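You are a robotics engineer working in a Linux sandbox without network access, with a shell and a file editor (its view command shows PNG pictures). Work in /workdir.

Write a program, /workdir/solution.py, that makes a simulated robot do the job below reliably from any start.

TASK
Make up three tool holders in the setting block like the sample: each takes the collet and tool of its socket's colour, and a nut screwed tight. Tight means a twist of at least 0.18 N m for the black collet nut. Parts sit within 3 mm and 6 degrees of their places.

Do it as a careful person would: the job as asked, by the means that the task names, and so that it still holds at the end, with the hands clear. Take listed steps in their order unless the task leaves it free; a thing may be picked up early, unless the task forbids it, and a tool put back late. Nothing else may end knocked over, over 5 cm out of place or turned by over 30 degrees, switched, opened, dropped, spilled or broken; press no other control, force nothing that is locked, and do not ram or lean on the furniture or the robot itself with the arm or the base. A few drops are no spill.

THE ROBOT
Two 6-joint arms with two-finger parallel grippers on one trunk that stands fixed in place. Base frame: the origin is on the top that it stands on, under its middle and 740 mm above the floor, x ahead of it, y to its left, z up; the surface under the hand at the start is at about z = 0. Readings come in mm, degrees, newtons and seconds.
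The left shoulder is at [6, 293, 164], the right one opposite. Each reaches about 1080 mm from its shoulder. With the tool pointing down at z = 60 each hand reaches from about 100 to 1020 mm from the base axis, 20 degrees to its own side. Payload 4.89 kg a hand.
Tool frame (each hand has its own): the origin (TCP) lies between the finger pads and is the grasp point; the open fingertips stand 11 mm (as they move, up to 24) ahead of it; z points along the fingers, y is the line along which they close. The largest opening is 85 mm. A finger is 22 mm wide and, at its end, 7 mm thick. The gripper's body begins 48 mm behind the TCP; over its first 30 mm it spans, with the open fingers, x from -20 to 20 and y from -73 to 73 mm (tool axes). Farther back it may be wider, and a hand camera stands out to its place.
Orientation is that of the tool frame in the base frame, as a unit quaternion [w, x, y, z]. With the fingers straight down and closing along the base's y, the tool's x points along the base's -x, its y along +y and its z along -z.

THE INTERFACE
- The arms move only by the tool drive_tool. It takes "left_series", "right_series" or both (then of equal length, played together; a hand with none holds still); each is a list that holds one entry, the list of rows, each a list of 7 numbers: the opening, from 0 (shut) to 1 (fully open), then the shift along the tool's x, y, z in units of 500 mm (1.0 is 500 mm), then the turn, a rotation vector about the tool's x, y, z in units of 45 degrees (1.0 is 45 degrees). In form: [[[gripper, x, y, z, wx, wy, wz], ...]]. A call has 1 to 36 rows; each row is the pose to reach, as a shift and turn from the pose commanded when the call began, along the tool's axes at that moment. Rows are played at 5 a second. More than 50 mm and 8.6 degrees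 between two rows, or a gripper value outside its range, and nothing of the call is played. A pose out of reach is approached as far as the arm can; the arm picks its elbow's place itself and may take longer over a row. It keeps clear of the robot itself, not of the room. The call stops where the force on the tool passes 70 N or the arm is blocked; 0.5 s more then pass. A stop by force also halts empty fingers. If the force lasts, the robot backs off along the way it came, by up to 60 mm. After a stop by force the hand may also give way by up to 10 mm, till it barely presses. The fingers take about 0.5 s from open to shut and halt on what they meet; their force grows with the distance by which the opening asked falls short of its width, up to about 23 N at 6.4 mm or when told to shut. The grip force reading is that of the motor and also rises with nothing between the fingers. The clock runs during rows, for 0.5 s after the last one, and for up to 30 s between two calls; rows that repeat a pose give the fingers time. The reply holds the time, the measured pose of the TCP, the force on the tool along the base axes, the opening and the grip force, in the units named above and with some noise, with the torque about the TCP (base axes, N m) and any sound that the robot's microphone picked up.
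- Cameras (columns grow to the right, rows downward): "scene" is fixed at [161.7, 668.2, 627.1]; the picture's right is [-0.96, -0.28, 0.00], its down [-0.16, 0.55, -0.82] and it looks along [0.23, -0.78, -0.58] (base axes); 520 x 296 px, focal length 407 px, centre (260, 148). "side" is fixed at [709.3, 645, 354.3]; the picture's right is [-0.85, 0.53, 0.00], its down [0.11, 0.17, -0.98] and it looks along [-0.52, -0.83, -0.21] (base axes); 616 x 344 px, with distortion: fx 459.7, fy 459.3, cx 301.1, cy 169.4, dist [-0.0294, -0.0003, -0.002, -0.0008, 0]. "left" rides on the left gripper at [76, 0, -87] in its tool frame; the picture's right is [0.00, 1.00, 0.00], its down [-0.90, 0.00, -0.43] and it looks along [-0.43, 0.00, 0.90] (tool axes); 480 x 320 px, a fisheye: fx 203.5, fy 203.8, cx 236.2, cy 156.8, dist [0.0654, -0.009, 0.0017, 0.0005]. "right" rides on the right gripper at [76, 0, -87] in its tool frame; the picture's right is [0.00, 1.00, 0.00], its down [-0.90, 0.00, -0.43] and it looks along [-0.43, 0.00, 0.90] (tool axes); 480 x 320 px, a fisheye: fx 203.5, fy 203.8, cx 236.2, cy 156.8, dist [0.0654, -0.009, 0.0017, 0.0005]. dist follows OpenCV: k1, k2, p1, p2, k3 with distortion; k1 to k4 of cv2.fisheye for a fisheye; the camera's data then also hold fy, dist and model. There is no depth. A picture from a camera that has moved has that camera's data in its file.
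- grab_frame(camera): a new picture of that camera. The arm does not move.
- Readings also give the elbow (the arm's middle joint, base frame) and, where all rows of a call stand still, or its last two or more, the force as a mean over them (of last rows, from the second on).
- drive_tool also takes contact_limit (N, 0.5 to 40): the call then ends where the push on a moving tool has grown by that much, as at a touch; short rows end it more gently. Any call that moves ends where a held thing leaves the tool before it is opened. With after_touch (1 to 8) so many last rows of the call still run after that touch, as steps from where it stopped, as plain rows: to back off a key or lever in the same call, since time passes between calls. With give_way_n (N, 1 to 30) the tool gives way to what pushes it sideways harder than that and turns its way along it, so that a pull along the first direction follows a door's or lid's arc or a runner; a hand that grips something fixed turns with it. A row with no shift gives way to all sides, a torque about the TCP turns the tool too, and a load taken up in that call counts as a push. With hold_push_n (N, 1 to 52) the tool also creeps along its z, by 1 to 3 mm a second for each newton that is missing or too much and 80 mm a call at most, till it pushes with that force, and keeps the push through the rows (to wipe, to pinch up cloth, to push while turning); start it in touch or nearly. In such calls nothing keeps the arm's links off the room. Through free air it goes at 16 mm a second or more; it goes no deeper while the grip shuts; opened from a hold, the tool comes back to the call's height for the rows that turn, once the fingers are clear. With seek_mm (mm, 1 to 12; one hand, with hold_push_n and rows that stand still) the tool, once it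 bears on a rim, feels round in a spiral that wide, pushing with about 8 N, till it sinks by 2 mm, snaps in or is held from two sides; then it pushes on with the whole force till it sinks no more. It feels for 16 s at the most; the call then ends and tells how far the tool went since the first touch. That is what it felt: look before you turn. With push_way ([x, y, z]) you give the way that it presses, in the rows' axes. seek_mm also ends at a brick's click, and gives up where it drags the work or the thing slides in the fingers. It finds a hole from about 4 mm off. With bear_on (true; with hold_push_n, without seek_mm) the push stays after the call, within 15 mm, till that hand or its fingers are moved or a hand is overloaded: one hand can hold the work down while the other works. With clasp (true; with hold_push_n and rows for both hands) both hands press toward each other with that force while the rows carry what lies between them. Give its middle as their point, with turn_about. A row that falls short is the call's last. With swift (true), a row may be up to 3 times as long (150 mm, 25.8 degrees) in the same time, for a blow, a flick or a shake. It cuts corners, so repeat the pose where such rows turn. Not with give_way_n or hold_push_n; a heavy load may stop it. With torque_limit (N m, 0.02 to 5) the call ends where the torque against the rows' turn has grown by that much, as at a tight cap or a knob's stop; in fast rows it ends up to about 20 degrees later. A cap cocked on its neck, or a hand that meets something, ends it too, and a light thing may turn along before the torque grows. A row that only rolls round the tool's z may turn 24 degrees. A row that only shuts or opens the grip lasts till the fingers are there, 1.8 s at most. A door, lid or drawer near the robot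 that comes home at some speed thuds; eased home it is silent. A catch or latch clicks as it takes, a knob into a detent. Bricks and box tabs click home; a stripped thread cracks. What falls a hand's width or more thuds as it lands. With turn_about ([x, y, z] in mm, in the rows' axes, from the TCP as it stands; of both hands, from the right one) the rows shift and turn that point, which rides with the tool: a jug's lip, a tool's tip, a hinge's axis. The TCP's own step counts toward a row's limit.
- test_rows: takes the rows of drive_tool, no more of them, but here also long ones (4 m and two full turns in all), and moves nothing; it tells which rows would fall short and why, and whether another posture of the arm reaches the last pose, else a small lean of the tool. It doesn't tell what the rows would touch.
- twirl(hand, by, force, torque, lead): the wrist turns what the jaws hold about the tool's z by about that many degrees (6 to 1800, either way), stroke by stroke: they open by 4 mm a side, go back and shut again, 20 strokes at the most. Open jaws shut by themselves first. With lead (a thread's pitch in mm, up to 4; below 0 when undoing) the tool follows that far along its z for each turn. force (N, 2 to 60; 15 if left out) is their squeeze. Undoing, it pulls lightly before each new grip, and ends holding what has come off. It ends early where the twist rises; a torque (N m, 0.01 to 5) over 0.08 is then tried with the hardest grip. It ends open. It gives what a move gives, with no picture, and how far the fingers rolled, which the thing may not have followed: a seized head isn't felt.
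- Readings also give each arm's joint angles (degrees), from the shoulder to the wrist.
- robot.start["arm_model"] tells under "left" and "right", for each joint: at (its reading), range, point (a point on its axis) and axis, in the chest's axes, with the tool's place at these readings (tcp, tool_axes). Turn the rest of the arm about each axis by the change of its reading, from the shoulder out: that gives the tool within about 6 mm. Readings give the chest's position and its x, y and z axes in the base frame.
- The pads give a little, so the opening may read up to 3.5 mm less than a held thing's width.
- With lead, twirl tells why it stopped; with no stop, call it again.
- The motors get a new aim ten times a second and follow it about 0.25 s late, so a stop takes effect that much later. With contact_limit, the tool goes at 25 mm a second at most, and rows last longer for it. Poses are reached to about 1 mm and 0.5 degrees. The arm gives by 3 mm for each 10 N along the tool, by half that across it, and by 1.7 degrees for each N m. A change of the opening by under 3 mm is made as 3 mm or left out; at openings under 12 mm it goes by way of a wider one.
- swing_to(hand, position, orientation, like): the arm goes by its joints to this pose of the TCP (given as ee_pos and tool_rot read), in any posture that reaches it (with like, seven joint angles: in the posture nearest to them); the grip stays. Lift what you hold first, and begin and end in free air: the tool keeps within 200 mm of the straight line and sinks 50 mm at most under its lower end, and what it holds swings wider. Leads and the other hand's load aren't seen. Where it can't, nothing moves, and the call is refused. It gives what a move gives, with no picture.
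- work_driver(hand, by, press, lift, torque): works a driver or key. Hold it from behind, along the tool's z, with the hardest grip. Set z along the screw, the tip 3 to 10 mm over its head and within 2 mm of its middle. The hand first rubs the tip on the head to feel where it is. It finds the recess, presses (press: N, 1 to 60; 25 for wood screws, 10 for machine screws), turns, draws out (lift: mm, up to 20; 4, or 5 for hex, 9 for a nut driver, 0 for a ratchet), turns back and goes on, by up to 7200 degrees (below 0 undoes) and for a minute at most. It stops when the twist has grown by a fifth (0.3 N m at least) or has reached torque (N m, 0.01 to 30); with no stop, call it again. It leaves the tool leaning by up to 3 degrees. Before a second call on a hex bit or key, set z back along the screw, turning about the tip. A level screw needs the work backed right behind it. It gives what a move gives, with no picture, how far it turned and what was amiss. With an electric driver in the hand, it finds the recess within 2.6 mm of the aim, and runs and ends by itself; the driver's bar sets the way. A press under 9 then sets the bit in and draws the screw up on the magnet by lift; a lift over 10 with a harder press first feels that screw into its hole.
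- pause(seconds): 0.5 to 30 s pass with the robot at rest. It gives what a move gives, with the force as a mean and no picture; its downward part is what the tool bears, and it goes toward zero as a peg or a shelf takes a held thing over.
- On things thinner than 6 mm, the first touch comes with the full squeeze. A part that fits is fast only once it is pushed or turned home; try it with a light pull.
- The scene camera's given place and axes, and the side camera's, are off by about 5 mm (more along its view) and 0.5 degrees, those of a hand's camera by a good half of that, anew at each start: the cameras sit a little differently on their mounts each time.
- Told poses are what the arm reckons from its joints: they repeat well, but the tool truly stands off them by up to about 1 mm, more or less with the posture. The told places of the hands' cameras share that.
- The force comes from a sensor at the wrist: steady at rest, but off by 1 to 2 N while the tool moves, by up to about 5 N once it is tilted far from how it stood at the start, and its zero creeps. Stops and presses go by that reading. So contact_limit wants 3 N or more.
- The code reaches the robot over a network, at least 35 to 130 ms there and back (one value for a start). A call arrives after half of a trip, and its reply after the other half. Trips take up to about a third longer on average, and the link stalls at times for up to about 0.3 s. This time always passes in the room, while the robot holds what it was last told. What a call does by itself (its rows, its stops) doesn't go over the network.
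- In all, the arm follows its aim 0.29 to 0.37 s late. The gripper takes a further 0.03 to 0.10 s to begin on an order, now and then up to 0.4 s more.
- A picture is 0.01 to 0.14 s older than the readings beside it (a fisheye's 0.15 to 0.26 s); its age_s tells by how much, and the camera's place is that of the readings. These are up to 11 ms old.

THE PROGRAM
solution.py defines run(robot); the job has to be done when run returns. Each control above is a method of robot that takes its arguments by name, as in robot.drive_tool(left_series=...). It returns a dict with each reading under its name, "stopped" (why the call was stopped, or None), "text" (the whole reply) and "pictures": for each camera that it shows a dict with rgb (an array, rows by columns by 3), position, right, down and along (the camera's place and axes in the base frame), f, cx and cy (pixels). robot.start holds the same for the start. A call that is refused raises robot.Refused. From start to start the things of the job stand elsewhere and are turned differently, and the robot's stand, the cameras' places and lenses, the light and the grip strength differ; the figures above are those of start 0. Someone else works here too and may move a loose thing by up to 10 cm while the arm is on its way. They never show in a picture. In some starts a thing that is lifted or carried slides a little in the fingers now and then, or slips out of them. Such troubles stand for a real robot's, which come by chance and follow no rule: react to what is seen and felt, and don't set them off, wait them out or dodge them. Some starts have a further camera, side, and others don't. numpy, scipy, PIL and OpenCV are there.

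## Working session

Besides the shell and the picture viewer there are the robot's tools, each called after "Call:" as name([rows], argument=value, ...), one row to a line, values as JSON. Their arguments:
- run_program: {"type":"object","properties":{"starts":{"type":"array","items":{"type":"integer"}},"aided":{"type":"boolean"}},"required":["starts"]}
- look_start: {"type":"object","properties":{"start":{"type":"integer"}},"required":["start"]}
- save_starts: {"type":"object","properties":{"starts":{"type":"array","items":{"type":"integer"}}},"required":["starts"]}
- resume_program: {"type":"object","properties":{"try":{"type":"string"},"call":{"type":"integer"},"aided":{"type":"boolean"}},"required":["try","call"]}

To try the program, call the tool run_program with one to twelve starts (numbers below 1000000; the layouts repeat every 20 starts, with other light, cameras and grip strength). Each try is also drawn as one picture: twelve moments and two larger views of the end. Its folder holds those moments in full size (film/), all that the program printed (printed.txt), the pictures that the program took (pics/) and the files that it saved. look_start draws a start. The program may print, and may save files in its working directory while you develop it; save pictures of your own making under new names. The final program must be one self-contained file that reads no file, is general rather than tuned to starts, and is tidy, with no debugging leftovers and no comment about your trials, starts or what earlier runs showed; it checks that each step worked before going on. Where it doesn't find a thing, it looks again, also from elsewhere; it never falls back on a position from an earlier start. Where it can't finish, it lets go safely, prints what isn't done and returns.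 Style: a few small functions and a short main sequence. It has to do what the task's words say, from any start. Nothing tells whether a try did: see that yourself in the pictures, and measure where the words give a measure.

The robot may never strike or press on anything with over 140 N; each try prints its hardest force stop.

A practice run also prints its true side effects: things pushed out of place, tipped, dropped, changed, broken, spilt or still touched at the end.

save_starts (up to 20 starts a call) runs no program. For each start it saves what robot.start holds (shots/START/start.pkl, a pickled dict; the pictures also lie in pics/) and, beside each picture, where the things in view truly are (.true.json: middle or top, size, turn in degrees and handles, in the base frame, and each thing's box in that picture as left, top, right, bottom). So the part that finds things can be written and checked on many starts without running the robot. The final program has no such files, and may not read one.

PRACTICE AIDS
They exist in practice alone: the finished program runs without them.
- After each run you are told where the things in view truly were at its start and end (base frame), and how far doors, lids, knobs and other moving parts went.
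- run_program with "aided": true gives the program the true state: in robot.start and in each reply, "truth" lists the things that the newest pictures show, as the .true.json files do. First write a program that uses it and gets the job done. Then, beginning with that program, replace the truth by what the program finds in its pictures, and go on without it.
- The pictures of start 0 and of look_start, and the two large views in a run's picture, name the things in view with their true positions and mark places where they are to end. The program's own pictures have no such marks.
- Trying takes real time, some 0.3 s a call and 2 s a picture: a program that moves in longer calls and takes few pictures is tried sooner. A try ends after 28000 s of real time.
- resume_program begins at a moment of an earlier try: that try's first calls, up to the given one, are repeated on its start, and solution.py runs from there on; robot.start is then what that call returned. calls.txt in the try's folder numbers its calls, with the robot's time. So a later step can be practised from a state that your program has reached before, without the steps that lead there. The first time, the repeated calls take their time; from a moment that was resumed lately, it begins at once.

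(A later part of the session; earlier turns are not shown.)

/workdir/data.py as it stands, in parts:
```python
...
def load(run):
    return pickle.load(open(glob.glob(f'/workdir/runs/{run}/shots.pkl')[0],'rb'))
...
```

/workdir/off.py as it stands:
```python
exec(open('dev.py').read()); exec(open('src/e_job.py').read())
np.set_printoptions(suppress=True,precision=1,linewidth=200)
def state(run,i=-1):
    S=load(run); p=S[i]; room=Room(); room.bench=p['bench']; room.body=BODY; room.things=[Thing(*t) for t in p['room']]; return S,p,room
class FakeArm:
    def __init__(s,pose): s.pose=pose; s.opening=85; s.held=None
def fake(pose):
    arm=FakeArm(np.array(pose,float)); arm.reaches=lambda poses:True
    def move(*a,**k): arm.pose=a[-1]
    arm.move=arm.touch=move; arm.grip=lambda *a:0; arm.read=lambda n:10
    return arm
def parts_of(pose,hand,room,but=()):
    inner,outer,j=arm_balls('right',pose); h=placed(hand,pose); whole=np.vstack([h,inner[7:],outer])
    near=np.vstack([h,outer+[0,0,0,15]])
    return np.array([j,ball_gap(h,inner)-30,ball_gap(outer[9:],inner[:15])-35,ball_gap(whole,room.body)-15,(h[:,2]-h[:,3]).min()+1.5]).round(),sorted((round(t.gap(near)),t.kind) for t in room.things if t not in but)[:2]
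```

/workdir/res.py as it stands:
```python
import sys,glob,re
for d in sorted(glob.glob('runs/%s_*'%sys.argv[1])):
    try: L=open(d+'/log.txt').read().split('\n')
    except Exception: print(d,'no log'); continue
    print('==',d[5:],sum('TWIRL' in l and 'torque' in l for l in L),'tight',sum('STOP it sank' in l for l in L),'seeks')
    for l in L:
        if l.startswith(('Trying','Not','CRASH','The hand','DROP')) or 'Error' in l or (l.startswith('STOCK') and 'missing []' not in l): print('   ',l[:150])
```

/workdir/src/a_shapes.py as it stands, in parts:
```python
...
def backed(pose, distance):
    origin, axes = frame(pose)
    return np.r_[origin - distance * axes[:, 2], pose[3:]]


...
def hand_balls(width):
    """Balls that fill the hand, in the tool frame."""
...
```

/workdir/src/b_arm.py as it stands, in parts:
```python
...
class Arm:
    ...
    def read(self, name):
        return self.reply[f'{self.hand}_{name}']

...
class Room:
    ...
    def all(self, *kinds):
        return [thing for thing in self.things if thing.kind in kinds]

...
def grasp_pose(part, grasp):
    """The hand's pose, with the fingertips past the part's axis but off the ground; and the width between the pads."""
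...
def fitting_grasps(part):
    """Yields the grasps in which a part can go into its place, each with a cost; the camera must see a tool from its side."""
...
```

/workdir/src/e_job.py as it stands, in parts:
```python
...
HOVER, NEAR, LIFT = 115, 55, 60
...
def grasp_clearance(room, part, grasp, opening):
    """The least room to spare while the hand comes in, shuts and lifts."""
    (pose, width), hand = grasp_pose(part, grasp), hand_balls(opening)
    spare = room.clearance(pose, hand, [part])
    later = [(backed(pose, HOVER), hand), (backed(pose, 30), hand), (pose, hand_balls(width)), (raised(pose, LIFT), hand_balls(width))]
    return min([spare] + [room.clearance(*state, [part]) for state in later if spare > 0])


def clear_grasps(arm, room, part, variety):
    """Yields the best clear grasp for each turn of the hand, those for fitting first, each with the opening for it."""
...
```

Call:
run_program(starts=[300,301,303,304,305,308,310,314], aided=true)

```text
start 300: the program ran to its end; ended at 1505 s after 1123 calls; force stops 0; side effects: none; picture: runs/024_start300/film.png
truly, at the start (base frame, mm): tool holder middle [158.0, -120.0, 37.0], turned -144.0 degrees; red collet middle [199.0, -239.0, 17.0], turned -118.0 degrees; red-banded drill middle [254.0, -472.0, 48.0], turned -107.0 degrees; tool holder middle [212.0, 118.0, 37.0], turned 57.0 degrees; blue collet middle [408.0, -137.0, 17.0], turned 36.0 degrees; blue-banded reamer middle [240.0, -520.0, 45.0], turned -107.0 degrees; tool holder middle [424.0, 32.0, 21.0], turned 42.0 degrees; yellow collet middle [257.0, -336.0, 17.0], turned 100.0 degrees; yellow-banded tap middle [269.0, -424.0, 42.0], turned -107.0 degrees; black collet nut middle [412.0, -465.0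, 12.0], turned -139.0 degrees; black collet nut middle [473.0, -315.0, 12.0], turned 98.0 degrees; black collet nut middle [429.0, -8.0, 12.0], turned -95.0 degrees; finished sample chuck middle [570.0, -180.0, 82.0], turned -90.0 degrees; holder rack middle [372.0, 133.0, 20.0], turned -106.0 degrees; lid middle [660.0, 320.0, 153.0], turned -90.0 degrees; tool stand middle [230.0, -464.0, 11.0], turned -107.0 degrees
truly, at the end (base frame, mm): tool holder middle [284.0, -257.0, 62.0], turned 90.0 degrees; red collet middle [199.0, -239.0, 17.0], turned -118.0 degrees; red-banded drill middle [254.0, -472.0, 48.0], turned -107.0 degrees; tool holder middle [400.0, -251.0, 37.0], turned 105.0 degrees; blue collet middle [408.0, -137.0, 17.0], turned 36.0 degrees; blue-banded reamer middle [240.0, -520.0, 45.0], turned -107.0 degrees; tool holder middle [511.0, 75.0, 21.0], turned -50.0 degrees; yellow collet middle [257.0, -336.0, 17.0], turned 100.0 degrees; yellow-banded tap middle [269.0, -424.0, 42.0], turned -107.0 degrees; black collet nut middle [412.0, -465.0, 12.0], turned -139.0 degrees; black collet nut middle [473.0, -315.0, 12.0], turned 98.0 degrees; black collet nut middle [429.0, -9.0, 12.0], turned -95.0 degrees; tool stand middle [230.0, -464.0, 11.0], turned -107.0 degrees; finished sample chuck middle [570.0, -180.0, 82.0], turned -90.0 degrees; holder rack middle [372.0, 133.0, 20.0], turned -106.0 degrees
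10 retries Not done, as the holder could not be fitted. Still to fit or tighten: holder, yellow collet, yellow tap, nut,  drift 3.5 real 2498

start 301: the program ran to its end; ended at 682 s after 465 calls; force stops 1, the hardest at 77 N; side effects: none; picture: runs/024_start301/film.png
truly, at the start (base frame, mm): tool holder middle [342.0, 381.0, 37.0], turned 148.0 degrees; red collet middle [56.0, -284.0, 17.0], turned 79.0 degrees; red-banded drill middle [272.0, -228.0, 48.0], turned -106.0 degrees; tool holder middle [268.0, 194.0, 37.0], turned -83.0 degrees; blue collet middle [129.0, -84.0, 17.0], turned 179.0 degrees; blue-banded reamer middle [259.0, -276.0, 45.0], turned -106.0 degrees; tool holder middle [346.0, 80.0, 37.0], turned 46.0 degrees; yellow collet middle [440.0, -126.0, 17.0], turned 142.0 degrees; yellow-banded tap middle [286.0, -180.0, 42.0], turned -106.0 degrees; black collet nut middle [337.0, 279.0, 12.0], turned -82.0 degrees; black collet nut middle [151.0, 296.0, 12.0], turned 132.0 degrees; black collet nut middle [312.0, -16.0, 12.0], turned 21.0 degrees; lid middle [560.0, 570.0, 153.0], turned -90.0 degrees; finished sample chuck middle [470.0, 70.0, 82.0], turned -90.0 degrees; penetrating oil can middle [560.0, 570.0, 81.0], turned -90.0 degrees; tool stand middle [248.0, -221.0, 11.0], turned -106.0 degrees
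truly, at the end (base frame, mm): tool holder middle [410.0, 212.0, 21.0], turned -163.0 degrees; red collet middle [56.0, -284.0, 17.0], turned 79.0 degrees; red-banded drill middle [272.0, -228.0, 48.0], turned -106.0 degrees; tool holder middle [200.0, -2.0, 45.0], turned -90.0 degrees; blue collet middle [129.0, -84.0, 17.0], turned 179.0 degrees; blue-banded reamer middle [259.0, -276.0, 45.0], turned -106.0 degrees; tool holder middle [69.0, -16.0, 21.0], turned -68.0 degrees; yellow collet middle [440.0, -126.0, 17.0], turned 142.0 degrees; yellow-banded tap middle [286.0, -180.0, 42.0], turned -106.0 degrees; black collet nut middle [337.0, 279.0, 12.0], turned -82.0 degrees; black collet nut middle [151.0, 296.0, 12.0], turned 132.0 degrees; black collet nut middle [312.0, -16.0, 12.0], turned 21.0 degrees; holder rack middle [230.0, 340.0, 20.0], turned -90.0 degrees; tool stand middle [248.0, -221.0, 11.0], turned -106.0 degrees; finished sample chuck middle [470.0, 70.0, 82.0], turned -90.0 degrees
16 retries Not done, as the holder could not be fitted. Still to fit or tighten: yellow collet, yellow tap, nut, holder,  drift 1.9 real 1253

start 303: the program ran to its end; ended at 583 s after 445 calls; force stops 0; side effects: none; picture: runs/024_start303/film.png
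truly, at the start (base frame, mm): tool holder middle [442.0, 190.0, 37.0], turned 129.0 degrees; red collet middle [254.0, -222.0, 17.0], turned -53.0 degrees; red-banded drill middle [303.0, -425.0, 48.0], turned -76.0 degrees; tool holder middle [526.0, 9.0, 37.0], turned 145.0 degrees; blue collet middle [398.0, -229.0, 17.0], turned 178.0 degrees; blue-banded reamer middle [315.0, -474.0, 45.0], turned -76.0 degrees; tool holder middle [410.0, -146.0, 37.0], turned -122.0 degrees; yellow collet middle [392.0, -306.0, 17.0], turned -48.0 degrees; yellow-banded tap middle [290.0, -377.0, 42.0], turned -76.0 degrees; black collet nut middle [446.0, -31.0, 12.0], turned 167.0 degrees; black collet nut middle [486.0, -229.0, 12.0], turned 180.0 degrees; black collet nut middle [501.0, 84.0, 12.0], turned -76.0 degrees; finished sample chuck middle [570.0, -130.0, 82.0], turned -90.0 degrees; lid middle [660.0, 370.0, 153.0], turned -90.0 degrees; penetrating oil can middle [660.0, 370.0, 81.0], turned -90.0 degrees; tool stand middle [278.0, -431.0, 11.0], turned -76.0 degrees
truly, at the end (base frame, mm): tool holder middle [300.0, -130.0, 45.0], turned -92.0 degrees; red collet middle [254.0, -222.0, 17.0], turned -53.0 degrees; red-banded drill middle [303.0, -425.0, 48.0], turned -76.0 degrees; tool holder middle [300.0, -202.0, 45.0], turned -89.0 degrees; blue collet middle [398.0, -229.0, 17.0], turned 178.0 degrees; blue-banded reamer middle [315.0, -474.0, 45.0], turned -76.0 degrees; tool holder middle [300.0, -58.0, 45.0], turned -90.0 degrees; yellow collet middle [392.0, -306.0, 17.0], turned -48.0 degrees; yellow-banded tap middle [290.0, -377.0, 42.0], turned -76.0 degrees; black collet nut middle [446.0, -31.0, 12.0], turned 167.0 degrees; black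 collet nut middle [486.0, -229.0, 12.0], turned 180.0 degrees; black collet nut middle [501.0, 84.0, 12.0], turned -76.0 degrees; holder rack middle [328.0, 141.0, 20.0], turned -92.0 degrees; finished sample chuck middle [570.0, -130.0, 82.0], turned -90.0 degrees; tool stand middle [278.0, -431.0, 11.0], turned -76.0 degrees
4 retries All three tool holders are made up and tight.  drift 2.6 real 1250

start 304: the program ran to its end; ended at 1217 s after 1026 calls; force stops 0; side effects: none; picture: runs/024_start304/film.png
truly, at the start (base frame, mm): tool holder middle [326.0, 207.0, 37.0], turned -60.0 degrees; red collet middle [361.0, -426.0, 17.0], turned -28.0 degrees; red-banded drill middle [303.0, -416.0, 48.0], turned -89.0 degrees; tool holder middle [76.0, -118.0, 37.0], turned 146.0 degrees; blue collet middle [181.0, -198.0, 17.0], turned 150.0 degrees; blue-banded reamer middle [304.0, -466.0, 45.0], turned -89.0 degrees; tool holder middle [354.0, 55.0, 37.0], turned -169.0 degrees; yellow collet middle [225.0, -529.0, 17.0], turned 22.0 degrees; yellow-banded tap middle [303.0, -366.0, 42.0], turned -89.0 degrees; black collet nut middle [398.0, -170.0, 12.0], turned 34.0 degrees; black collet nut middle [381.0, -287.0, 12.0], turned -161.0 degrees; black collet nut middle [311.0, -210.0, 12.0], turned 110.0 degrees; lid middle [610.0, 320.0, 153.0], turned -90.0 degrees; finished sample chuck middle [520.0, -180.0, 82.0], turned -90.0 degrees; penetrating oil can middle [610.0, 320.0, 81.0], turned -90.0 degrees; tool stand middle [278.0, -416.0, 11.0], turned -89.0 degrees
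truly, at the end (base frame, mm): tool holder middle [250.0, -180.0, 45.0], turned -90.0 degrees; red collet middle [361.0, -426.0, 17.0], turned -28.0 degrees; red-banded drill middle [303.0, -416.0, 48.0], turned -89.0 degrees; tool holder middle [484.0, -1.0, 18.0], turned 90.0 degrees; blue collet middle [181.0, -198.0, 17.0], turned 150.0 degrees; blue-banded reamer middle [304.0, -466.0, 45.0], turned -89.0 degrees; tool holder middle [250.0, -252.0, 45.0], turned 92.0 degrees; yellow collet middle [225.0, -529.0, 17.0], turned 22.0 degrees; yellow-banded tap middle [303.0, -366.0, 42.0], turned -89.0 degrees; black collet nut middle [398.0, -170.0, 12.0], turned 34.0 degrees; black collet nut middle [381.0, -287.0, 12.0], turned -161.0 degrees; black collet nut middle [311.0, -210.0, 12.0], turned 110.0 degrees; finished sample chuck middle [520.0, -180.0, 82.0], turned -90.0 degrees; holder rack middle [280.0, 90.0, 20.0], turned -90.0 degrees; lid middle [610.0, 320.0, 153.0], turned -90.0 degrees; penetrating oil can middle [610.0, 320.0, 81.0], turned -90.0 degrees
5 retries Not done, as the holder could not be fitted. Still to fit or tighten: yellow collet, yellow tap, nut, blue col  drift 2.5 real 2064

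start 305: the program ran to its end; ended at 607 s after 467 calls; force stops 0; side effects: none; picture: runs/024_start305/film.png
truly, at the start (base frame, mm): tool holder middle [496.0, 16.0, 37.0], turned -14.0 degrees; red collet middle [384.0, -80.0, 17.0], turned -35.0 degrees; red-banded drill middle [401.0, -422.0, 48.0], turned -101.0 degrees; tool holder middle [219.0, 214.0, 37.0], turned 155.0 degrees; blue collet middle [343.0, -206.0, 17.0], turned -147.0 degrees; blue-banded reamer middle [391.0, -471.0, 45.0], turned -101.0 degrees; tool holder middle [241.0, -142.0, 37.0], turned 19.0 degrees; yellow collet middle [549.0, -347.0, 17.0], turned -163.0 degrees; yellow-banded tap middle [410.0, -373.0, 42.0], turned -101.0 degrees; black collet nut middle [553.0, 103.0, 12.0], turned -6.0 degrees; black collet nut middle [132.0, -265.0, 12.0], turned 69.0 degrees; black collet nut middle [451.0, -107.0, 12.0], turned -159.0 degrees; lid middle [660.0, 370.0, 153.0], turned -90.0 degrees; finished sample chuck middle [570.0, -130.0, 82.0], turned -90.0 degrees; penetrating oil can middle [660.0, 370.0, 81.0], turned -90.0 degrees; holder rack middle [330.0, 140.0, 20.0], turned -90.0 degrees
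truly, at the end (base frame, mm): tool holder middle [300.0, -202.0, 45.0], turned 89.0 degrees; red collet middle [384.0, -80.0, 17.0], turned -35.0 degrees; red-banded drill middle [401.0, -422.0, 48.0], turned -101.0 degrees; tool holder middle [12.0, -82.0, 21.0], turned -152.0 degrees; blue collet middle [343.0, -206.0, 17.0], turned -147.0 degrees; blue-banded reamer middle [391.0, -471.0, 45.0], turned -101.0 degrees; tool holder middle [300.0, -130.0, 45.0], turned -89.0 degrees; yellow collet middle [549.0, -347.0, 17.0], turned -163.0 degrees; yellow-banded tap middle [410.0, -373.0, 42.0], turned -101.0 degrees; black collet nut middle [553.0, 103.0, 12.0], turned -6.0 degrees; black collet nut middle [132.0, -265.0, 12.0], turned 69.0 degrees; black collet nut middle [451.0, -107.0, 12.0], turned -159.0 degrees
17 retries Not done, as the holder could not be fitted. Still to fit or tighten: yellow collet, yellow tap, nut, blue col  drift 2.2 real 1282

start 308: the program ran to its end; ended at 614 s after 495 calls; force stops 0; side effects: none; picture: runs/024_start308/film.png
truly, at the start (base frame, mm): tool holder middle [163.0, 54.0, 37.0], turned -162.0 degrees; red collet middle [426.0, -323.0, 17.0], turned 175.0 degrees; red-banded drill middle [433.0, -446.0, 48.0], turned -74.0 degrees; tool holder middle [548.0, -52.0, 37.0], turned -118.0 degrees; blue collet middle [227.0, -186.0, 17.0], turned -129.0 degrees; blue-banded reamer middle [447.0, -494.0, 45.0], turned -74.0 degrees; tool holder middle [376.0, -261.0, 21.0], turned -121.0 degrees; yellow collet middle [423.0, -149.0, 17.0], turned -101.0 degrees; yellow-banded tap middle [419.0, -398.0, 42.0], turned -74.0 degrees; black collet nut middle [485.0, 15.0, 12.0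], turned -75.0 degrees; black collet nut middle [293.0, -436.0, 12.0], turned 172.0 degrees; black collet nut middle [240.0, -579.0, 12.0], turned -98.0 degrees; lid middle [660.0, 320.0, 153.0], turned -90.0 degrees; finished sample chuck middle [570.0, -180.0, 82.0], turned -90.0 degrees; penetrating oil can middle [660.0, 320.0, 81.0], turned -90.0 degrees; tool stand middle [409.0, -453.0, 11.0], turned -74.0 degrees
truly, at the end (base frame, mm): tool holder middle [300.0, -180.0, 45.0], turned -91.0 degrees; red collet middle [426.0, -323.0, 17.0], turned 175.0 degrees; red-banded drill middle [433.0, -446.0, 48.0], turned -74.0 degrees; tool holder middle [300.0, -108.0, 45.0], turned -91.0 degrees; blue collet middle [227.0, -186.0, 17.0], turned -129.0 degrees; blue-banded reamer middle [447.0, -494.0, 45.0], turned -74.0 degrees; tool holder middle [300.0, -252.0, 45.0], turned 90.0 degrees; yellow collet middle [423.0, -149.0, 17.0], turned -101.0 degrees; yellow-banded tap middle [419.0, -398.0, 42.0], turned -74.0 degrees; black collet nut middle [485.0, 15.0, 12.0], turned -75.0 degrees; black collet nut middle [293.0, -436.0, 12.0], turned 172.0 degrees; black collet nut middle [240.0, -579.0, 12.0], turned -98.0 degrees; holder rack middle [330.0, 90.0, 20.0], turned -90.0 degrees; finished sample chuck middle [570.0, -180.0, 82.0], turned -90.0 degrees; tool stand middle [409.0, -453.0, 11.0], turned -74.0 degrees
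5 retries All three tool holders are made up and tight.  drift 2.3 real 1219

start 310: the program ran to its end; ended at 499 s after 367 calls; force stops 0; side effects: none; picture: runs/024_start310/film.png
truly, at the start (base frame, mm): tool holder middle [163.0, -66.0, 37.0], turned 13.0 degrees; red collet middle [383.0, -335.0, 17.0], turned 14.0 degrees; red-banded drill middle [297.0, -431.0, 48.0], turned -105.0 degrees; tool holder middle [528.0, 171.0, 37.0], turned -132.0 degrees; blue collet middle [452.0, -278.0, 17.0], turned -109.0 degrees; blue-banded reamer middle [284.0, -480.0, 45.0], turned -105.0 degrees; tool holder middle [169.0, 299.0, 37.0], turned -41.0 degrees; yellow collet middle [440.0, -89.0, 17.0], turned -77.0 degrees; yellow-banded tap middle [310.0, -383.0, 42.0], turned -105.0 degrees; black collet nut middle [232.0, -62.0, 12.0], turned -70.0 degrees; black collet nut middle [186.0, -213.0, 12.0], turned -45.0 degrees; black collet nut middle [531.0, -23.0, 12.0], turned -36.0 degrees; lid middle [660.0, 370.0, 153.0], turned -90.0 degrees; penetrating oil can middle [660.0, 370.0, 81.0], turned -90.0 degrees; finished sample chuck middle [570.0, -130.0, 82.0], turned -90.0 degrees; holder rack middle [330.0, 140.0, 20.0], turned -90.0 degrees
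truly, at the end (base frame, mm): tool holder middle [300.0, -202.0, 45.0], turned 91.0 degrees; red collet middle [383.0, -335.0, 17.0], turned 14.0 degrees; red-banded drill middle [297.0, -431.0, 48.0], turned -105.0 degrees; tool holder middle [302.0, -64.0, 57.0], turned -130.0 degrees; blue collet middle [452.0, -278.0, 17.0], turned -109.0 degrees; blue-banded reamer middle [284.0, -480.0, 45.0], turned -105.0 degrees; tool holder middle [300.0, -130.0, 45.0], turned -89.0 degrees; yellow collet middle [440.0, -89.0, 17.0], turned -77.0 degrees; yellow-banded tap middle [310.0, -383.0, 42.0], turned -105.0 degrees; black collet nut middle [232.0, -62.0, 12.0], turned -70.0 degrees; black collet nut middle [186.0, -213.0, 12.0], turned -45.0 degrees; black collet nut middle [531.0, -23.0, 12.0], turned -36.0 degrees; tool stand middle [273.0, -425.0, 11.0], turned -105.0 degrees; finished sample chuck middle [570.0, -130.0, 82.0], turned -90.0 degrees; holder rack middle [330.0, 140.0, 20.0], turned -90.0 degrees
16 retries Not done, as the holder could not be fitted. Still to fit or tighten: yellow collet, yellow tap, nut, blue col  drift 3.4 real 1060

start 314: the program ran to its end; ended at 532 s after 384 calls; force stops 0; side effects: none; picture: runs/024_start314/film.png
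truly, at the start (base frame, mm): tool holder middle [512.0, 76.0, 37.0], turned -9.0 degrees; red collet middle [405.0, -214.0, 17.0], turned -119.0 degrees; red-banded drill middle [334.0, -362.0, 48.0], turned -85.0 degrees; tool holder middle [405.0, 197.0, 37.0], turned -165.0 degrees; blue collet middle [167.0, -162.0, 17.0], turned 149.0 degrees; blue-banded reamer middle [338.0, -411.0, 45.0], turned -85.0 degrees; tool holder middle [177.0, 255.0, 37.0], turned 149.0 degrees; yellow collet middle [383.0, -140.0, 17.0], turned -48.0 degrees; yellow-banded tap middle [329.0, -312.0, 42.0], turned -85.0 degrees; black collet nut middle [160.0, -85.0, 12.0], turned -37.0 degrees; black collet nut middle [339.0, -197.0, 12.0], turned 119.0 degrees; black collet nut middle [346.0, -2.0, 12.0], turned -176.0 degrees; lid middle [610.0, 370.0, 153.0], turned -90.0 degrees; finished sample chuck middle [520.0, -130.0, 82.0], turned -90.0 degrees; penetrating oil can middle [610.0, 370.0, 81.0], turned -90.0 degrees
truly, at the end (base frame, mm): tool holder middle [250.0, -130.0, 45.0], turned -89.0 degrees; red collet middle [405.0, -214.0, 17.0], turned -119.0 degrees; red-banded drill middle [334.0, -362.0, 48.0], turned -85.0 degrees; tool holder middle [250.0, -202.0, 45.0], turned 90.0 degrees; blue collet middle [167.0, -162.0, 17.0], turned 149.0 degrees; blue-banded reamer middle [338.0, -411.0, 45.0], turned -85.0 degrees; tool holder middle [250.0, -58.0, 45.0], turned -90.0 degrees; yellow collet middle [383.0, -140.0, 17.0], turned -48.0 degrees; yellow-banded tap middle [329.0, -312.0, 42.0], turned -85.0 degrees; black collet nut middle [160.0, -85.0, 12.0], turned -37.0 degrees; black collet nut middle [339.0, -197.0, 12.0], turned 119.0 degrees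; black collet nut middle [346.0, -2.0, 12.0], turned -176.0 degrees; holder rack middle [278.0, 140.0, 20.0], turned -90.0 degrees; finished sample chuck middle [520.0, -130.0, 82.0], turned -90.0 degrees; tool stand middle [309.0, -364.0, 11.0], turned -85.0 degrees
3 retries All three tool holders are made up and tight.  drift 3.5 real 1183
```

```bash
cd /workdir; python res.py 024 | grep -v "DROP\|dropped on" | uniq -c | cut -c1-120; grep -h "held  *\[err" runs/024_*/log.txt | cut -c1-100; grep -c "'can" runs/024_*/log.txt | tr '\n' ' '
```

```text
      1 == 024_start300 0 tight 2 seeks
      1     Trying again: the held thing left the tool
      1     Trying again: the holder is not where it was
      1     STOCK #64 3 views, real 2 gone [] missing [('holder', None)]
      1     STOCK #71 10 views, real 7 gone [] missing [('holder', None)]
      1     STOCK #78 17 views, real 15 gone [] missing [('holder', None)]
      1     STOCK #85 2 views, real 2 gone [] missing [('holder', None)]
      1     STOCK #92 9 views, real 6 gone [] missing [('holder', None)]
      1     STOCK #99 16 views, real 11 gone [] missing [('holder', None)]
      1     STOCK #107 3 views, real 3 gone [] missing [('holder', None)]
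      1     STOCK #114 10 views, real 7 gone [] missing [('holder', None)]
      1     STOCK #121 17 views, real 13 gone [] missing [('holder', None)]
      1     Trying again: the held thing left the tool
      1     STOCK #129 3 views, real 3 gone [] missing [('holder', None)]
      1     STOCK #136 10 views, real 6 gone [] missing [('holder', None)]
      1     STOCK #143 17 views, real 10 gone [] missing [('holder', None)]
      1     Trying again: the holder does not go in
      1     Trying again: the holder is not where it was
      1     STOCK #158 3 views, real 2 gone [] missing [('holder', None)]
      1     STOCK #165 10 views, real 6 gone [] missing [('holder', None)]
      1     STOCK #172 17 views, real 11 gone [] missing [('holder', None)]
      1     Trying again: the holder does not go in
      1     Trying again: the fingers met something on the way to the holder
      1     STOCK #188 3 views, real 2 gone [] missing [('holder', None)]
      1     STOCK #195 10 views, real 8 gone [] missing [('holder', None)]
      1     STOCK #202 17 views, real 12 gone [] missing [('holder', None)]
      1     Trying again: the holder does not go in
      1     Trying again: the holder is not where it was
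      1     Not done, as the holder could not be fitted. Still to fit or tighten: holder, yellow collet, yellow tap, nut
      1 == 024_start301 0 tight 0 seeks
      1     Trying again: the force on the tool passed its limit at 77 N (the readings are from after the stop)
      1     STOCK #35 3 views, real 1 gone [] missing [('holder', None)]
     13     Trying again: there is no clear grasp of the holder
      1     Not done, as the holder could not be fitted. Still to fit or tighten: yellow collet, yellow tap, nut, holder
      1 == 024_start303 0 tight 4 seeks
      1     Trying again: the fingers met something on the way to the holder
      1 == 024_start304 0 tight 1 seeks
      1     Trying again: the held thing left the tool
      1     Trying again: the holder is not where it was
      1     Not done, as the holder could not be fitted. Still to fit or tighten: yellow collet, yellow tap, nut, blue c
      1 == 024_start305 0 tight 2 seeks
      1     STOCK #27 3 views, real 3 gone [] missing [('holder', None)]
     15     Trying again: there is no clear grasp of the holder
      1     Not done, as the holder could not be fitted. Still to fit or tighten: yellow collet, yellow tap, nut, blue c
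      1 == 024_start308 0 tight 1 seeks
      2     Trying again: the held thing left the tool
      1 == 024_start310 0 tight 1 seeks
      1     STOCK #45 3 views, real 2 gone [] missing [('holder', None)]
      1     STOCK #52 10 views, real 4 gone [] missing [('holder', None)]
     13     Trying again: there is no clear grasp of the holder
      1     Not done, as the holder could not be fitted. Still to fit or tighten: yellow collet, yellow tap, nut, blue c
      1 == 024_start314 0 tight 1 seeks
      1     STOCK #11 12 views, real 292 gone [] missing [('collet', 'red')]
      1     STOCK #33 2 views, real 1 gone [] missing [('holder', None)]
   held  [err [-5.8 5.1 -1.9] true tilt 23 yaw 48.0] way [5.1 -4.7 -7.2]
   held  [err [10.5 -0.3 -3.0] true tilt 40 yaw 93.0] way [-7.8 -0.0 -6.2]
   held  [err [0.6 -0.1 3.0] true tilt 2 yaw -92.0] way [-2.0 -6.5 -7.3]
   held  [err [-0.1 0.9 0.3] true tilt 0 yaw -68.0] way [0.7 6.9 -7.2]
   held  [err [-0.1 -0.9 -1.9] true tilt 0 yaw -89.0] way [-0.7 -7.1 -7.0]
   held  [err [-1.3 -0.7 -2.4] true tilt 1 yaw 90.0] way [-3.2 -6.2 -7.2]
   held  [err [0.3 0.3 0.7] true tilt 2 yaw -167.0] way [-1.6 6.9 -7.0]
   held  [err [-1.1 1.4 0.5] true tilt 2 yaw -92.0] way [-1.7 6.6 -7.3]
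   held  [err [-4.1 6.1 -0.7] true tilt 21 yaw -103.0] way [3.9 -5.8 -7.2]
   held  [err [-0.0 -0.6 -0.6] true tilt 1 yaw -83.0] way [-2.5 -6.7 -7.0]
   held  [err [-0.7 1.2 -0.4] true tilt 1 yaw -91.0] way [-1.6 6.6 -7.3]
runs/024_start300/log.txt:1 runs/024_start301/log.txt:1 runs/024_start303/log.txt:1 runs/024_start304/log.txt:1 runs/024_start305/log.txt:1 runs/024_start308/log.txt:1 runs/024_start310/log.txt:1 runs/024_start314/log.txt:1 
```

```bash
cd /workdir; cut -c1-190 runs/024_start301/log.txt | grep -B14 -A12 "passed its limit at 77" | tail -34; echo ====; cut -c1-160 runs/024_start305/log.txt | grep -B6 -m1 "no clear grasp"; echo ====;  cut -c1-160 runs/024_start310/log.txt | grep -B16 -m1 "no clear grasp"
```

```text
      in True [0.5 -0.3 0.0 0.0 -0.0]
PICK holder [342.4 380.3 0.9] lean 0 hd -29 [342.4 380.3 75.1 285.0 0.0] fits open 45.99 t 188.3 real 3
   refit #23 holder [342.2 380.5 0.0] lean 0 hd -35 m 0.82  [err [0.2 -0.5 -0.2] true tilt 0 yaw 148.0] real 0
   refit #24 holder [342.4 380.4 0.0] lean 0 hd -35 m 0.71  [err [0.4 -0.6 -0.2] true tilt 0 yaw 148.0] real 0
DROP holder [234.5 153.8 161.5 16.6 8.1]
Trying again: dropped on purpose
   inspect #27 False holder [200.0 69.3 10.2] lean 0 hd -170 m -0.41  [err [-0.0 71.3 1.9] true tilt 0 yaw -92.0]
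STOCK #27 3 views, real 4 gone [] missing []
     new holder [444.5 212.2 7.5] lean 68 hd -177 0.57
   refit #30 holder [130.2 -14.3 19.3] lean 92 hd -168 m 0.0  [err [0.3 -0.8 0.0] true tilt 90 yaw -77.0] real 1
PICK holder [130.2 -14.3 19.3] lean 92 hd -168 [133.7 -13.4 35.7 -168.2 -30.0] MOVING [6.0 5.0 0.0 -30.0 0.0] open 37.74 t 250.9 real 12
   refit #31 holder [130.7 -14.3 20.4] lean 93 hd -168 m 0.89  [err [0.8 -0.7 0.5] true tilt 90 yaw -77.0] real 0
   refit #32 holder [130.9 -14.2 19.7] lean 93 hd -168 m 0.0  [err [1.0 -0.7 -0.2] true tilt 90 yaw -77.0] real 0
   STOP the force on the tool passed its limit a at [188.7 -20.8 107.5 -169.7 -18.4] aim [500.0 -100.0 163.6 -180.0 56.0] F [-6.0 0.1 -0.8] w 15.5 t 269.1 call 187
Trying again: the force on the tool passed its limit at 77 N (the readings are from after the stop)
   STOP the held thing left the tool; the comman at [189.1 -20.8 166.8 -169.7 -18.3] aim [188.7 -20.8 167.5 -169.7 -18.4] F [0.1 -0.2 0.0] w 0.0 t 270.2 call 188
   SET DOWN at [400.0 -200.0 134.6 60.0 56.0]
STOCK #35 3 views, real 1 gone [] missing [('holder', None)]
STOCK #42 10 views, real 4 gone [] missing []
     new holder [85.0 -23.0 0.7] lean 0 hd 94 0.24
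   refit #45 holder [90.8 13.7 13.2] lean 74 hd -124 m 0.0  [err [1.8 0.5 2.2] true tilt 67 yaw -68.0] real 1
Trying again: there is no clear grasp of the holder
   refit #48 holder [45.4 -40.9 7.1] lean 69 hd 46 m 0.0  [err [0.1 -0.1 -0.6] true tilt 67 yaw -68.0] real 1
Trying again: there is no clear grasp of the holder
   refit #51 holder [45.2 -40.2 6.8] lean 67 hd 46 m 0.0  [err [-0.4 0.4 -0.1] true tilt 67 yaw -68.0] real 1
Trying again: there is no clear grasp of the holder
   refit #54 holder [45.6 -40.7 7.4] lean 68 hd 47 m 0.0  [err [-0.2 0.1 0.4] true tilt 67 yaw -68.0] real 1
====
   held  [err [-0.1 -0.9 -1.9] true tilt 0 yaw -89.0] way [-0.7 -7.1 -7.0]
   insert holder [299.4 -120.8 84.4 -95.4 -45.2] call 217
   STOP the force on the tool changed by as much at [300.1 -120.4 86.8 -95.2 -45.1] aim [299.3 -121.2 84.4 -95.4 -45.2] F [0.8 0.0 -2.5] w 27.7 t 311.0 call 220
   STOP it sank and bears again, or is held from at [301.5 -120.7 82.1 -95.5 -45.7] aim [300.1 -120.4 86.8 -95.2 -45.1] F [0.1 0.0 -2.0] w 27.7 t 318.5 call 221
      in True [2.1 0.1 -2.3 -0.2 -0.5]
   refit #43 holder [5.4 -47.0 8.2] lean 69 hd -80 m 0.46  [err [-0.6 1.2 0.4] true tilt 67 yaw -152.0] real 1
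Trying again: there is no clear grasp of the holder
====
     new holder [538.9 142.5 6.8] lean 68 hd -71 0.37
   refit #37 holder [538.6 142.1 6.1] lean 67 hd -71 m 0.36  [err [0.8 0.3 -0.3] true tilt 67 yaw -134.0] real 1
PICK holder [538.6 142.1 6.1] lean 67 hd -71 [560.2 80.9 45.1 -70.5 21.6] fits open 46.0 t 300.6 real 4
   refit #38 holder [538.3 141.5 5.4] lean 66 hd -70 m 0.4  [err [0.9 0.1 -0.4] true tilt 67 yaw -134.0] real 0
   refit #39 holder [538.7 141.6 5.4] lean 66 hd -70 m 0.38  [err [1.0 0.1 -0.5] true tilt 67 yaw -134.0] real 0
   held  [err [-4.1 6.1 -0.7] true tilt 21 yaw -103.0] way [3.9 -5.8 -7.2]
   insert holder [295.1 -50.5 84.7 -56.1 -44.1] call 243
   STOP the force on the tool changed by as much at [295.5 -51.2 117.5 -55.9 -44.0] aim [294.8 -49.3 84.7 -56.1 -44.1] F [0.6 0.2 -3.8] w 26.8 t 320.7 call 246
   STOP it sank and bears again, or is held from at [292.5 -50.7 90.4 -55.8 -48.9] aim [295.5 -51.2 117.5 -55.9 -44.0] F [0.2 0.4 -2.1] w 26.8 t 333.6 call 247
      in False [-2.6 -0.2 5.7 0.3 -4.9]
   inspect #42 False holder [300.5 -58.4 5.0] lean 0 hd -164 m 0.05  [err [-1.5 5.6 -15.3] true tilt 80 yaw -130.0]
   inspect #45 False holder [300.5 -58.4 4.0] lean 0 hd -162 m 0.08  [err [-1.5 5.6 -16.2] true tilt 80 yaw -130.0]
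STOCK #45 3 views, real 2 gone [] missing [('holder', None)]
STOCK #52 10 views, real 4 gone [] missing [('holder', None)]
STOCK #59 17 views, real 5 gone [] missing []
     new holder [778.3 463.8 0.5] lean 0 hd 151 0.27
Trying again: there is no clear grasp of the holder
```

```bash
cd /workdir; grep "PICK\|SET DOWN\|Trying\|DROP\|  in " runs/024_start304/log.txt | sed 's/ open .*//; s/PICK holder//' | cut -c1-130 | tail -36; echo; grep "PICK\|SET DOWN\|Trying\|DROP\|  in \|held " runs/024_start300/log.txt | sed 's/ open .*//; s/PICK holder//' | cut -c1-130
```

```text
 [323.4 207.5 1.5] lean 0 hd 121 [323.4 207.5 75.7 300.0 0.0] fits
DROP holder [324.3 208.1 134.2 -60.0 -9.1]
Trying again: dropped on purpose
 [328.9 198.1 0.0] lean 0 hd 118 [328.9 198.1 74.2 300.0 0.0] fits
      in True [2.0 0.7 -0.8 -0.6 0.0]
 [70.2 -153.9 21.8] lean 91 hd -91 [69.6 -186.7 36.2 -91.0 -15.0] MOVING [36.8 7.0 0.0 -15.0 0.0]
   SET DOWN at [399.3 -50.0 91.5 -119.9 -38.9]
 [410.7 -28.5 6.8] lean 69 hd -120 [377.6 -85.9 43.4 -120.0 23.7] fits
DROP holder [282.8 -92.6 141.5 -98.3 -8.4]
Trying again: dropped on purpose
 [436.3 57.0 19.9] lean 90 hd -160 [394.7 41.6 32.9 20.3 -30.0] MOVING [36.8 7.0 180.0 -30.0 0.0]
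   SET DOWN at [400.5 50.0 96.1 0.1 -7.2]
 [433.5 50.8 17.1] lean 91 hd -180 [377.9 50.7 31.5 0.1 -30.0] MOVING [47.0 5.0 180.0 -30.0 0.0]
   SET DOWN at [400.4 49.9 99.3 -0.2 -9.2]
 [444.3 51.0 17.1] lean 90 hd 179 [388.7 51.6 32.0 359.4 -30.0] MOVING [47.0 5.0 180.0 -30.0 0.0]
   SET DOWN at [400.1 50.0 100.7 0.0 -7.0]
 [441.4 49.1 17.3] lean 91 hd 178 [400.8 50.8 31.7 357.5 -15.0] MOVING [36.8 7.0 180.0 -15.0 0.0]
   SET DOWN at [399.9 49.5 94.9 0.1 6.7]
 [429.2 50.1 17.6] lean 91 hd -180 [388.5 49.9 31.6 0.2 -15.0] MOVING [36.8 7.0 180.0 -15.0 0.0]
   SET DOWN at [400.2 50.2 94.6 -0.0 8.0]
 [429.1 48.9 17.6] lean 91 hd -178 [373.5 47.1 31.5 1.9 -30.0] MOVING [47.0 5.0 180.0 -30.0 0.0]
   SET DOWN at [400.4 50.0 100.7 -0.1 -7.0]
 [443.5 50.8 16.7] lean 91 hd -179 [402.8 50.0 31.1 1.2 -15.0] MOVING [36.8 7.0 180.0 -15.0 0.0]
   SET DOWN at [399.4 50.2 94.4 0.2 6.7]
 [429.4 50.8 18.0] lean 92 hd 180 [385.1 50.3 29.9 374.7 -30.0] MOVING [36.8 7.0 195.0 -30.0 0.0]
   SET DOWN at [400.0 50.0 91.6 0.0 -5.0]
 [431.6 42.7 18.2] lean 93 hd 167 [377.2 55.7 31.5 346.8 -30.0] MOVING [47.0 5.0 180.0 -30.0 0.0]
   SET DOWN at [400.2 49.8 101.4 -0.2 -4.9]
 [441.8 55.0 17.3] lean 90 hd -179 [397.5 54.0 30.3 1.3 -30.0] MOVING [36.8 7.0 180.0 -30.0 0.0]
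   SET DOWN at [400.0 50.7 94.8 -0.2 -8.1]
 [433.6 51.6 17.7] lean 91 hd -179 [389.3 50.8 30.3 1.0 -30.0] MOVING [36.8 7.0 180.0 -30.0 0.0]
   SET DOWN at [400.8 50.8 95.8 0.1 -7.3]
 [433.3 51.0 17.3] lean 91 hd 180 [377.7 51.4 31.5 359.6 -30.0] MOVING [47.0 5.0 180.0 -30.0 0.0]
Trying again: the holder is not where it was
 [508.3 0.3 17.1] lean 91 hd -174 [477.3 -2.7 34.1 6.1 -15.0] MOVING [26.5 5.0 180.0 -15.0 0.0]
   SET DOWN at [500.0 0.0 92.2 0.1 6.9]

 [156.9 -121.2 0.1] lean 0 hd 10 [156.9 -121.2 74.4 285.0 0.0] fits
DROP holder [157.2 -120.9 134.2 -75.0 2.6]
Trying again: dropped on purpose
 [211.6 116.9 0.0] lean 0 hd 55 [211.6 116.9 74.2 270.0 0.0] fits
   STOP the held thing left the tool; the comman at [211.5 116.9 134.7 -89.6 0.3] aim [211.6 116.7 134.2 -90.0 0.0] F [0.3 0.0 0.6
Trying again: the held thing left the tool
 [137.6 -85.9 19.0] lean 91 hd 113 [124.9 -55.7 33.2 112.9 -15.0] MOVING [36.8 7.0 0.0 -15.0 0.0]
   SET DOWN at [200.0 0.0 88.9 60.0 -40.0]
 [189.1 -19.2 18.5] lean 90 hd 62 [223.9 47.4 28.2 62.4 45.3] fits
   held  [err [-5.8 5.1 -1.9] true tilt 23 yaw 48.0] way [5.1 -4.7 -7.2]
   STOP it sank and bears again, or is held from at [290.5 -250.4 113.1 -43.0 -45.0] aim [291.9 -246.1 120.4 -42.2 -43.9] F [-0.9 
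   STOP it sank and bears again, or is held from at [288.5 -247.0 86.7 -43.3 -53.5] aim [290.4 -250.8 112.8 -43.0 -45.1] F [-1.9 2
      in False [-2.6 -0.9 2.0 -0.7 -9.6]
 [331.9 -289.0 55.6] lean 85 hd 142 [275.2 -245.3 74.5 322.4 -46.9] fits
 [332.1 -288.6 55.8] lean 84 hd 143 [274.2 -245.3 74.4 323.1 -32.2] fits
   held  [err [10.5 -0.3 -3.0] true tilt 40 yaw 93.0] way [-7.8 -0.0 -6.2]
      in False [-2.6 -3.0 8.0 2.0 0.8]
 [297.6 -258.3 11.0] lean 0 hd 164 [297.6 -258.3 85.2 300.0 0.0] fits
Trying again: the holder is not where it was
 [391.7 43.7 6.8] lean 67 hd -23 [449.0 19.7 51.9 -22.8 0.0] MOVING [67.5 5.0 0.0 0.0 0.0]
   SET DOWN at [499.2 50.2 116.3 -119.9 0.9]
 [207.5 118.4 5.6] lean 67 hd -179 [169.7 117.5 34.6 1.4 -15.0] MOVING [36.8 7.0 180.0 -15.0 0.0]
   SET DOWN at [199.7 100.6 107.2 -59.9 51.8]
 [193.6 109.0 0.0] lean 0 hd 157 [193.6 109.0 74.3 300.0 0.0] fits
   STOP the held thing left the tool; the comman at [193.0 109.1 134.7 -59.9 -0.1] aim [193.6 108.9 134.3 -60.0 0.0] F [-0.3 0.1 -
Trying again: the held thing left the tool
 [193.3 109.0 0.0] lean 0 hd 165 [193.3 109.0 74.3 0.0 0.0] fits
Trying again: the holder does not go in
   SET DOWN at [399.5 -250.0 132.4 0.2 0.2]
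 [297.8 -256.9 11.6] lean 0 hd 160 [297.8 -256.9 85.8 285.0 0.0] fits
Trying again: the holder is not where it was
 [400.2 -250.9 0.0] lean 0 hd 167 [400.2 -250.9 74.2 315.0 0.0] fits
Trying again: the holder does not go in
   SET DOWN at [400.0 -250.4 134.2 -0.3 -0.3]
 [297.5 -259.3 10.5] lean 0 hd 165 [297.5 -259.3 84.7 270.0 0.0] fits
Trying again: the fingers met something on the way to the holder
 [396.3 -251.3 0.0] lean 0 hd -150 [396.3 -251.3 74.3 285.0 0.0] fits
Trying again: the holder does not go in
   SET DOWN at [400.3 -251.2 132.0 -0.1 -0.3]
 [297.5 -258.5 11.3] lean 0 hd 169 [297.5 -258.5 85.6 285.0 0.0] fits
Trying again: the holder is not where it was
```

```bash
cd /workdir; cat > q37.py <<'E'
exec(open('off.py').read())
S=load('024_start304'); i=[i for i,p in enumerate(S) if p['tag']=='approach'][-8]
_,p,room=state('024_start304',i); part=[t for t in room.all('holder') if t.lying][0]; print(part.foot,part.lean,part.bearing)
for c,g in list(fitting_grasps(part))[::3]:
    pose,w=grasp_pose(part,g); print(pose,round(grasp_clearance(room,part,g,w+18)),parts_of(pose,hand_balls(w+18),room,[part]),parts_of(backed(pose,HOVER),hand_balls(w+18),room,[part])[0])
for run in ('024_start301','024_start305'):
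    _,p,room=state(run); part=min(room.all('holder'),key=lambda t:np.linalg.norm(t.foot[:2])); print(run,part.middle,part.bearing)
    for shrink in (0,5,10,15):
        room.body=BODY-[0,0,0,shrink]; G=list(itertools.islice(clear_grasps(fake([300,0,200,0,0]),room,part,0),3)); print(shrink,[(np.array(g[:5],float),round(o)) for g,o in G])
E
python q37.py
```

```text
[441.8  55.   17.3] 90.30830899077012 -178.7185023070981
[ 366.7   53.3   26.9 -178.7   45.3] 2 (array([ 37., 260., 192.,   9.,   6.]), [(2, 'rack'), (38, 'holder')]) [ 46. 276. 179.  19.  87.]
[ 362.8   53.2   24.2 -178.7   52.3] -18 (array([ 39., 245., 194., -18.,   4.]), [(-14, 'rack'), (14, 'socket')]) [ 50. 262. 175. -11.  75.]
[ 365.2   53.2   23.5 -178.7   60.3] -23 (array([ 41., 227., 202., -23.,   5.]), [(-24, 'rack'), (-21, 'socket')]) [ 53. 247. 176. -44.  62.]
[366.7  53.3  26.9   1.3 -45.3] -22 (array([103., 260., 192.,   9.,   6.]), [(-22, 'rack'), (38, 'holder')]) [ 94. 276. 179.  19.  87.]
[362.8  53.2  24.2   1.3 -52.3] -18 (array([101., 245., 194., -18.,  -1.]), [(-20, 'rack'), (14, 'socket')]) [ 90. 262. 175. -11.  69.]
[365.2  53.2  23.5   1.3 -60.3] -23 (array([ 99., 227., 202., -23., -18.]), [(-22, 'rack'), (-21, 'socket')]) [ 87. 247. 176. -44.  39.]
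024_start301 [ 68.6 -15.9  21.1] 47.005530429903594
0 []
5 []
10 []
15 []
024_start305 [ 11.6 -81.   21.2] -79.96497135202908
0 []
5 [(array([ 36.8,   7. , 195. , -15. ,   0. ]), 63)]
10 [(array([ 36.8,   7. , 195. , -15. ,   0. ]), 63), (array([ 67.5,   5. , 180. ,   0. ,   0. ]), 46), (array([ 36.8,   7. , 150. , -15. ,   0. ]), 62)]
15 [(array([ 26.5,   5. , 180. , -15. ,   0. ]), 60), (array([ 36.8,   7. , 195. , -15. ,   0. ]), 63), (array([ 67.5,   5. , 180. ,   0. ,   0. ]), 46)]
```

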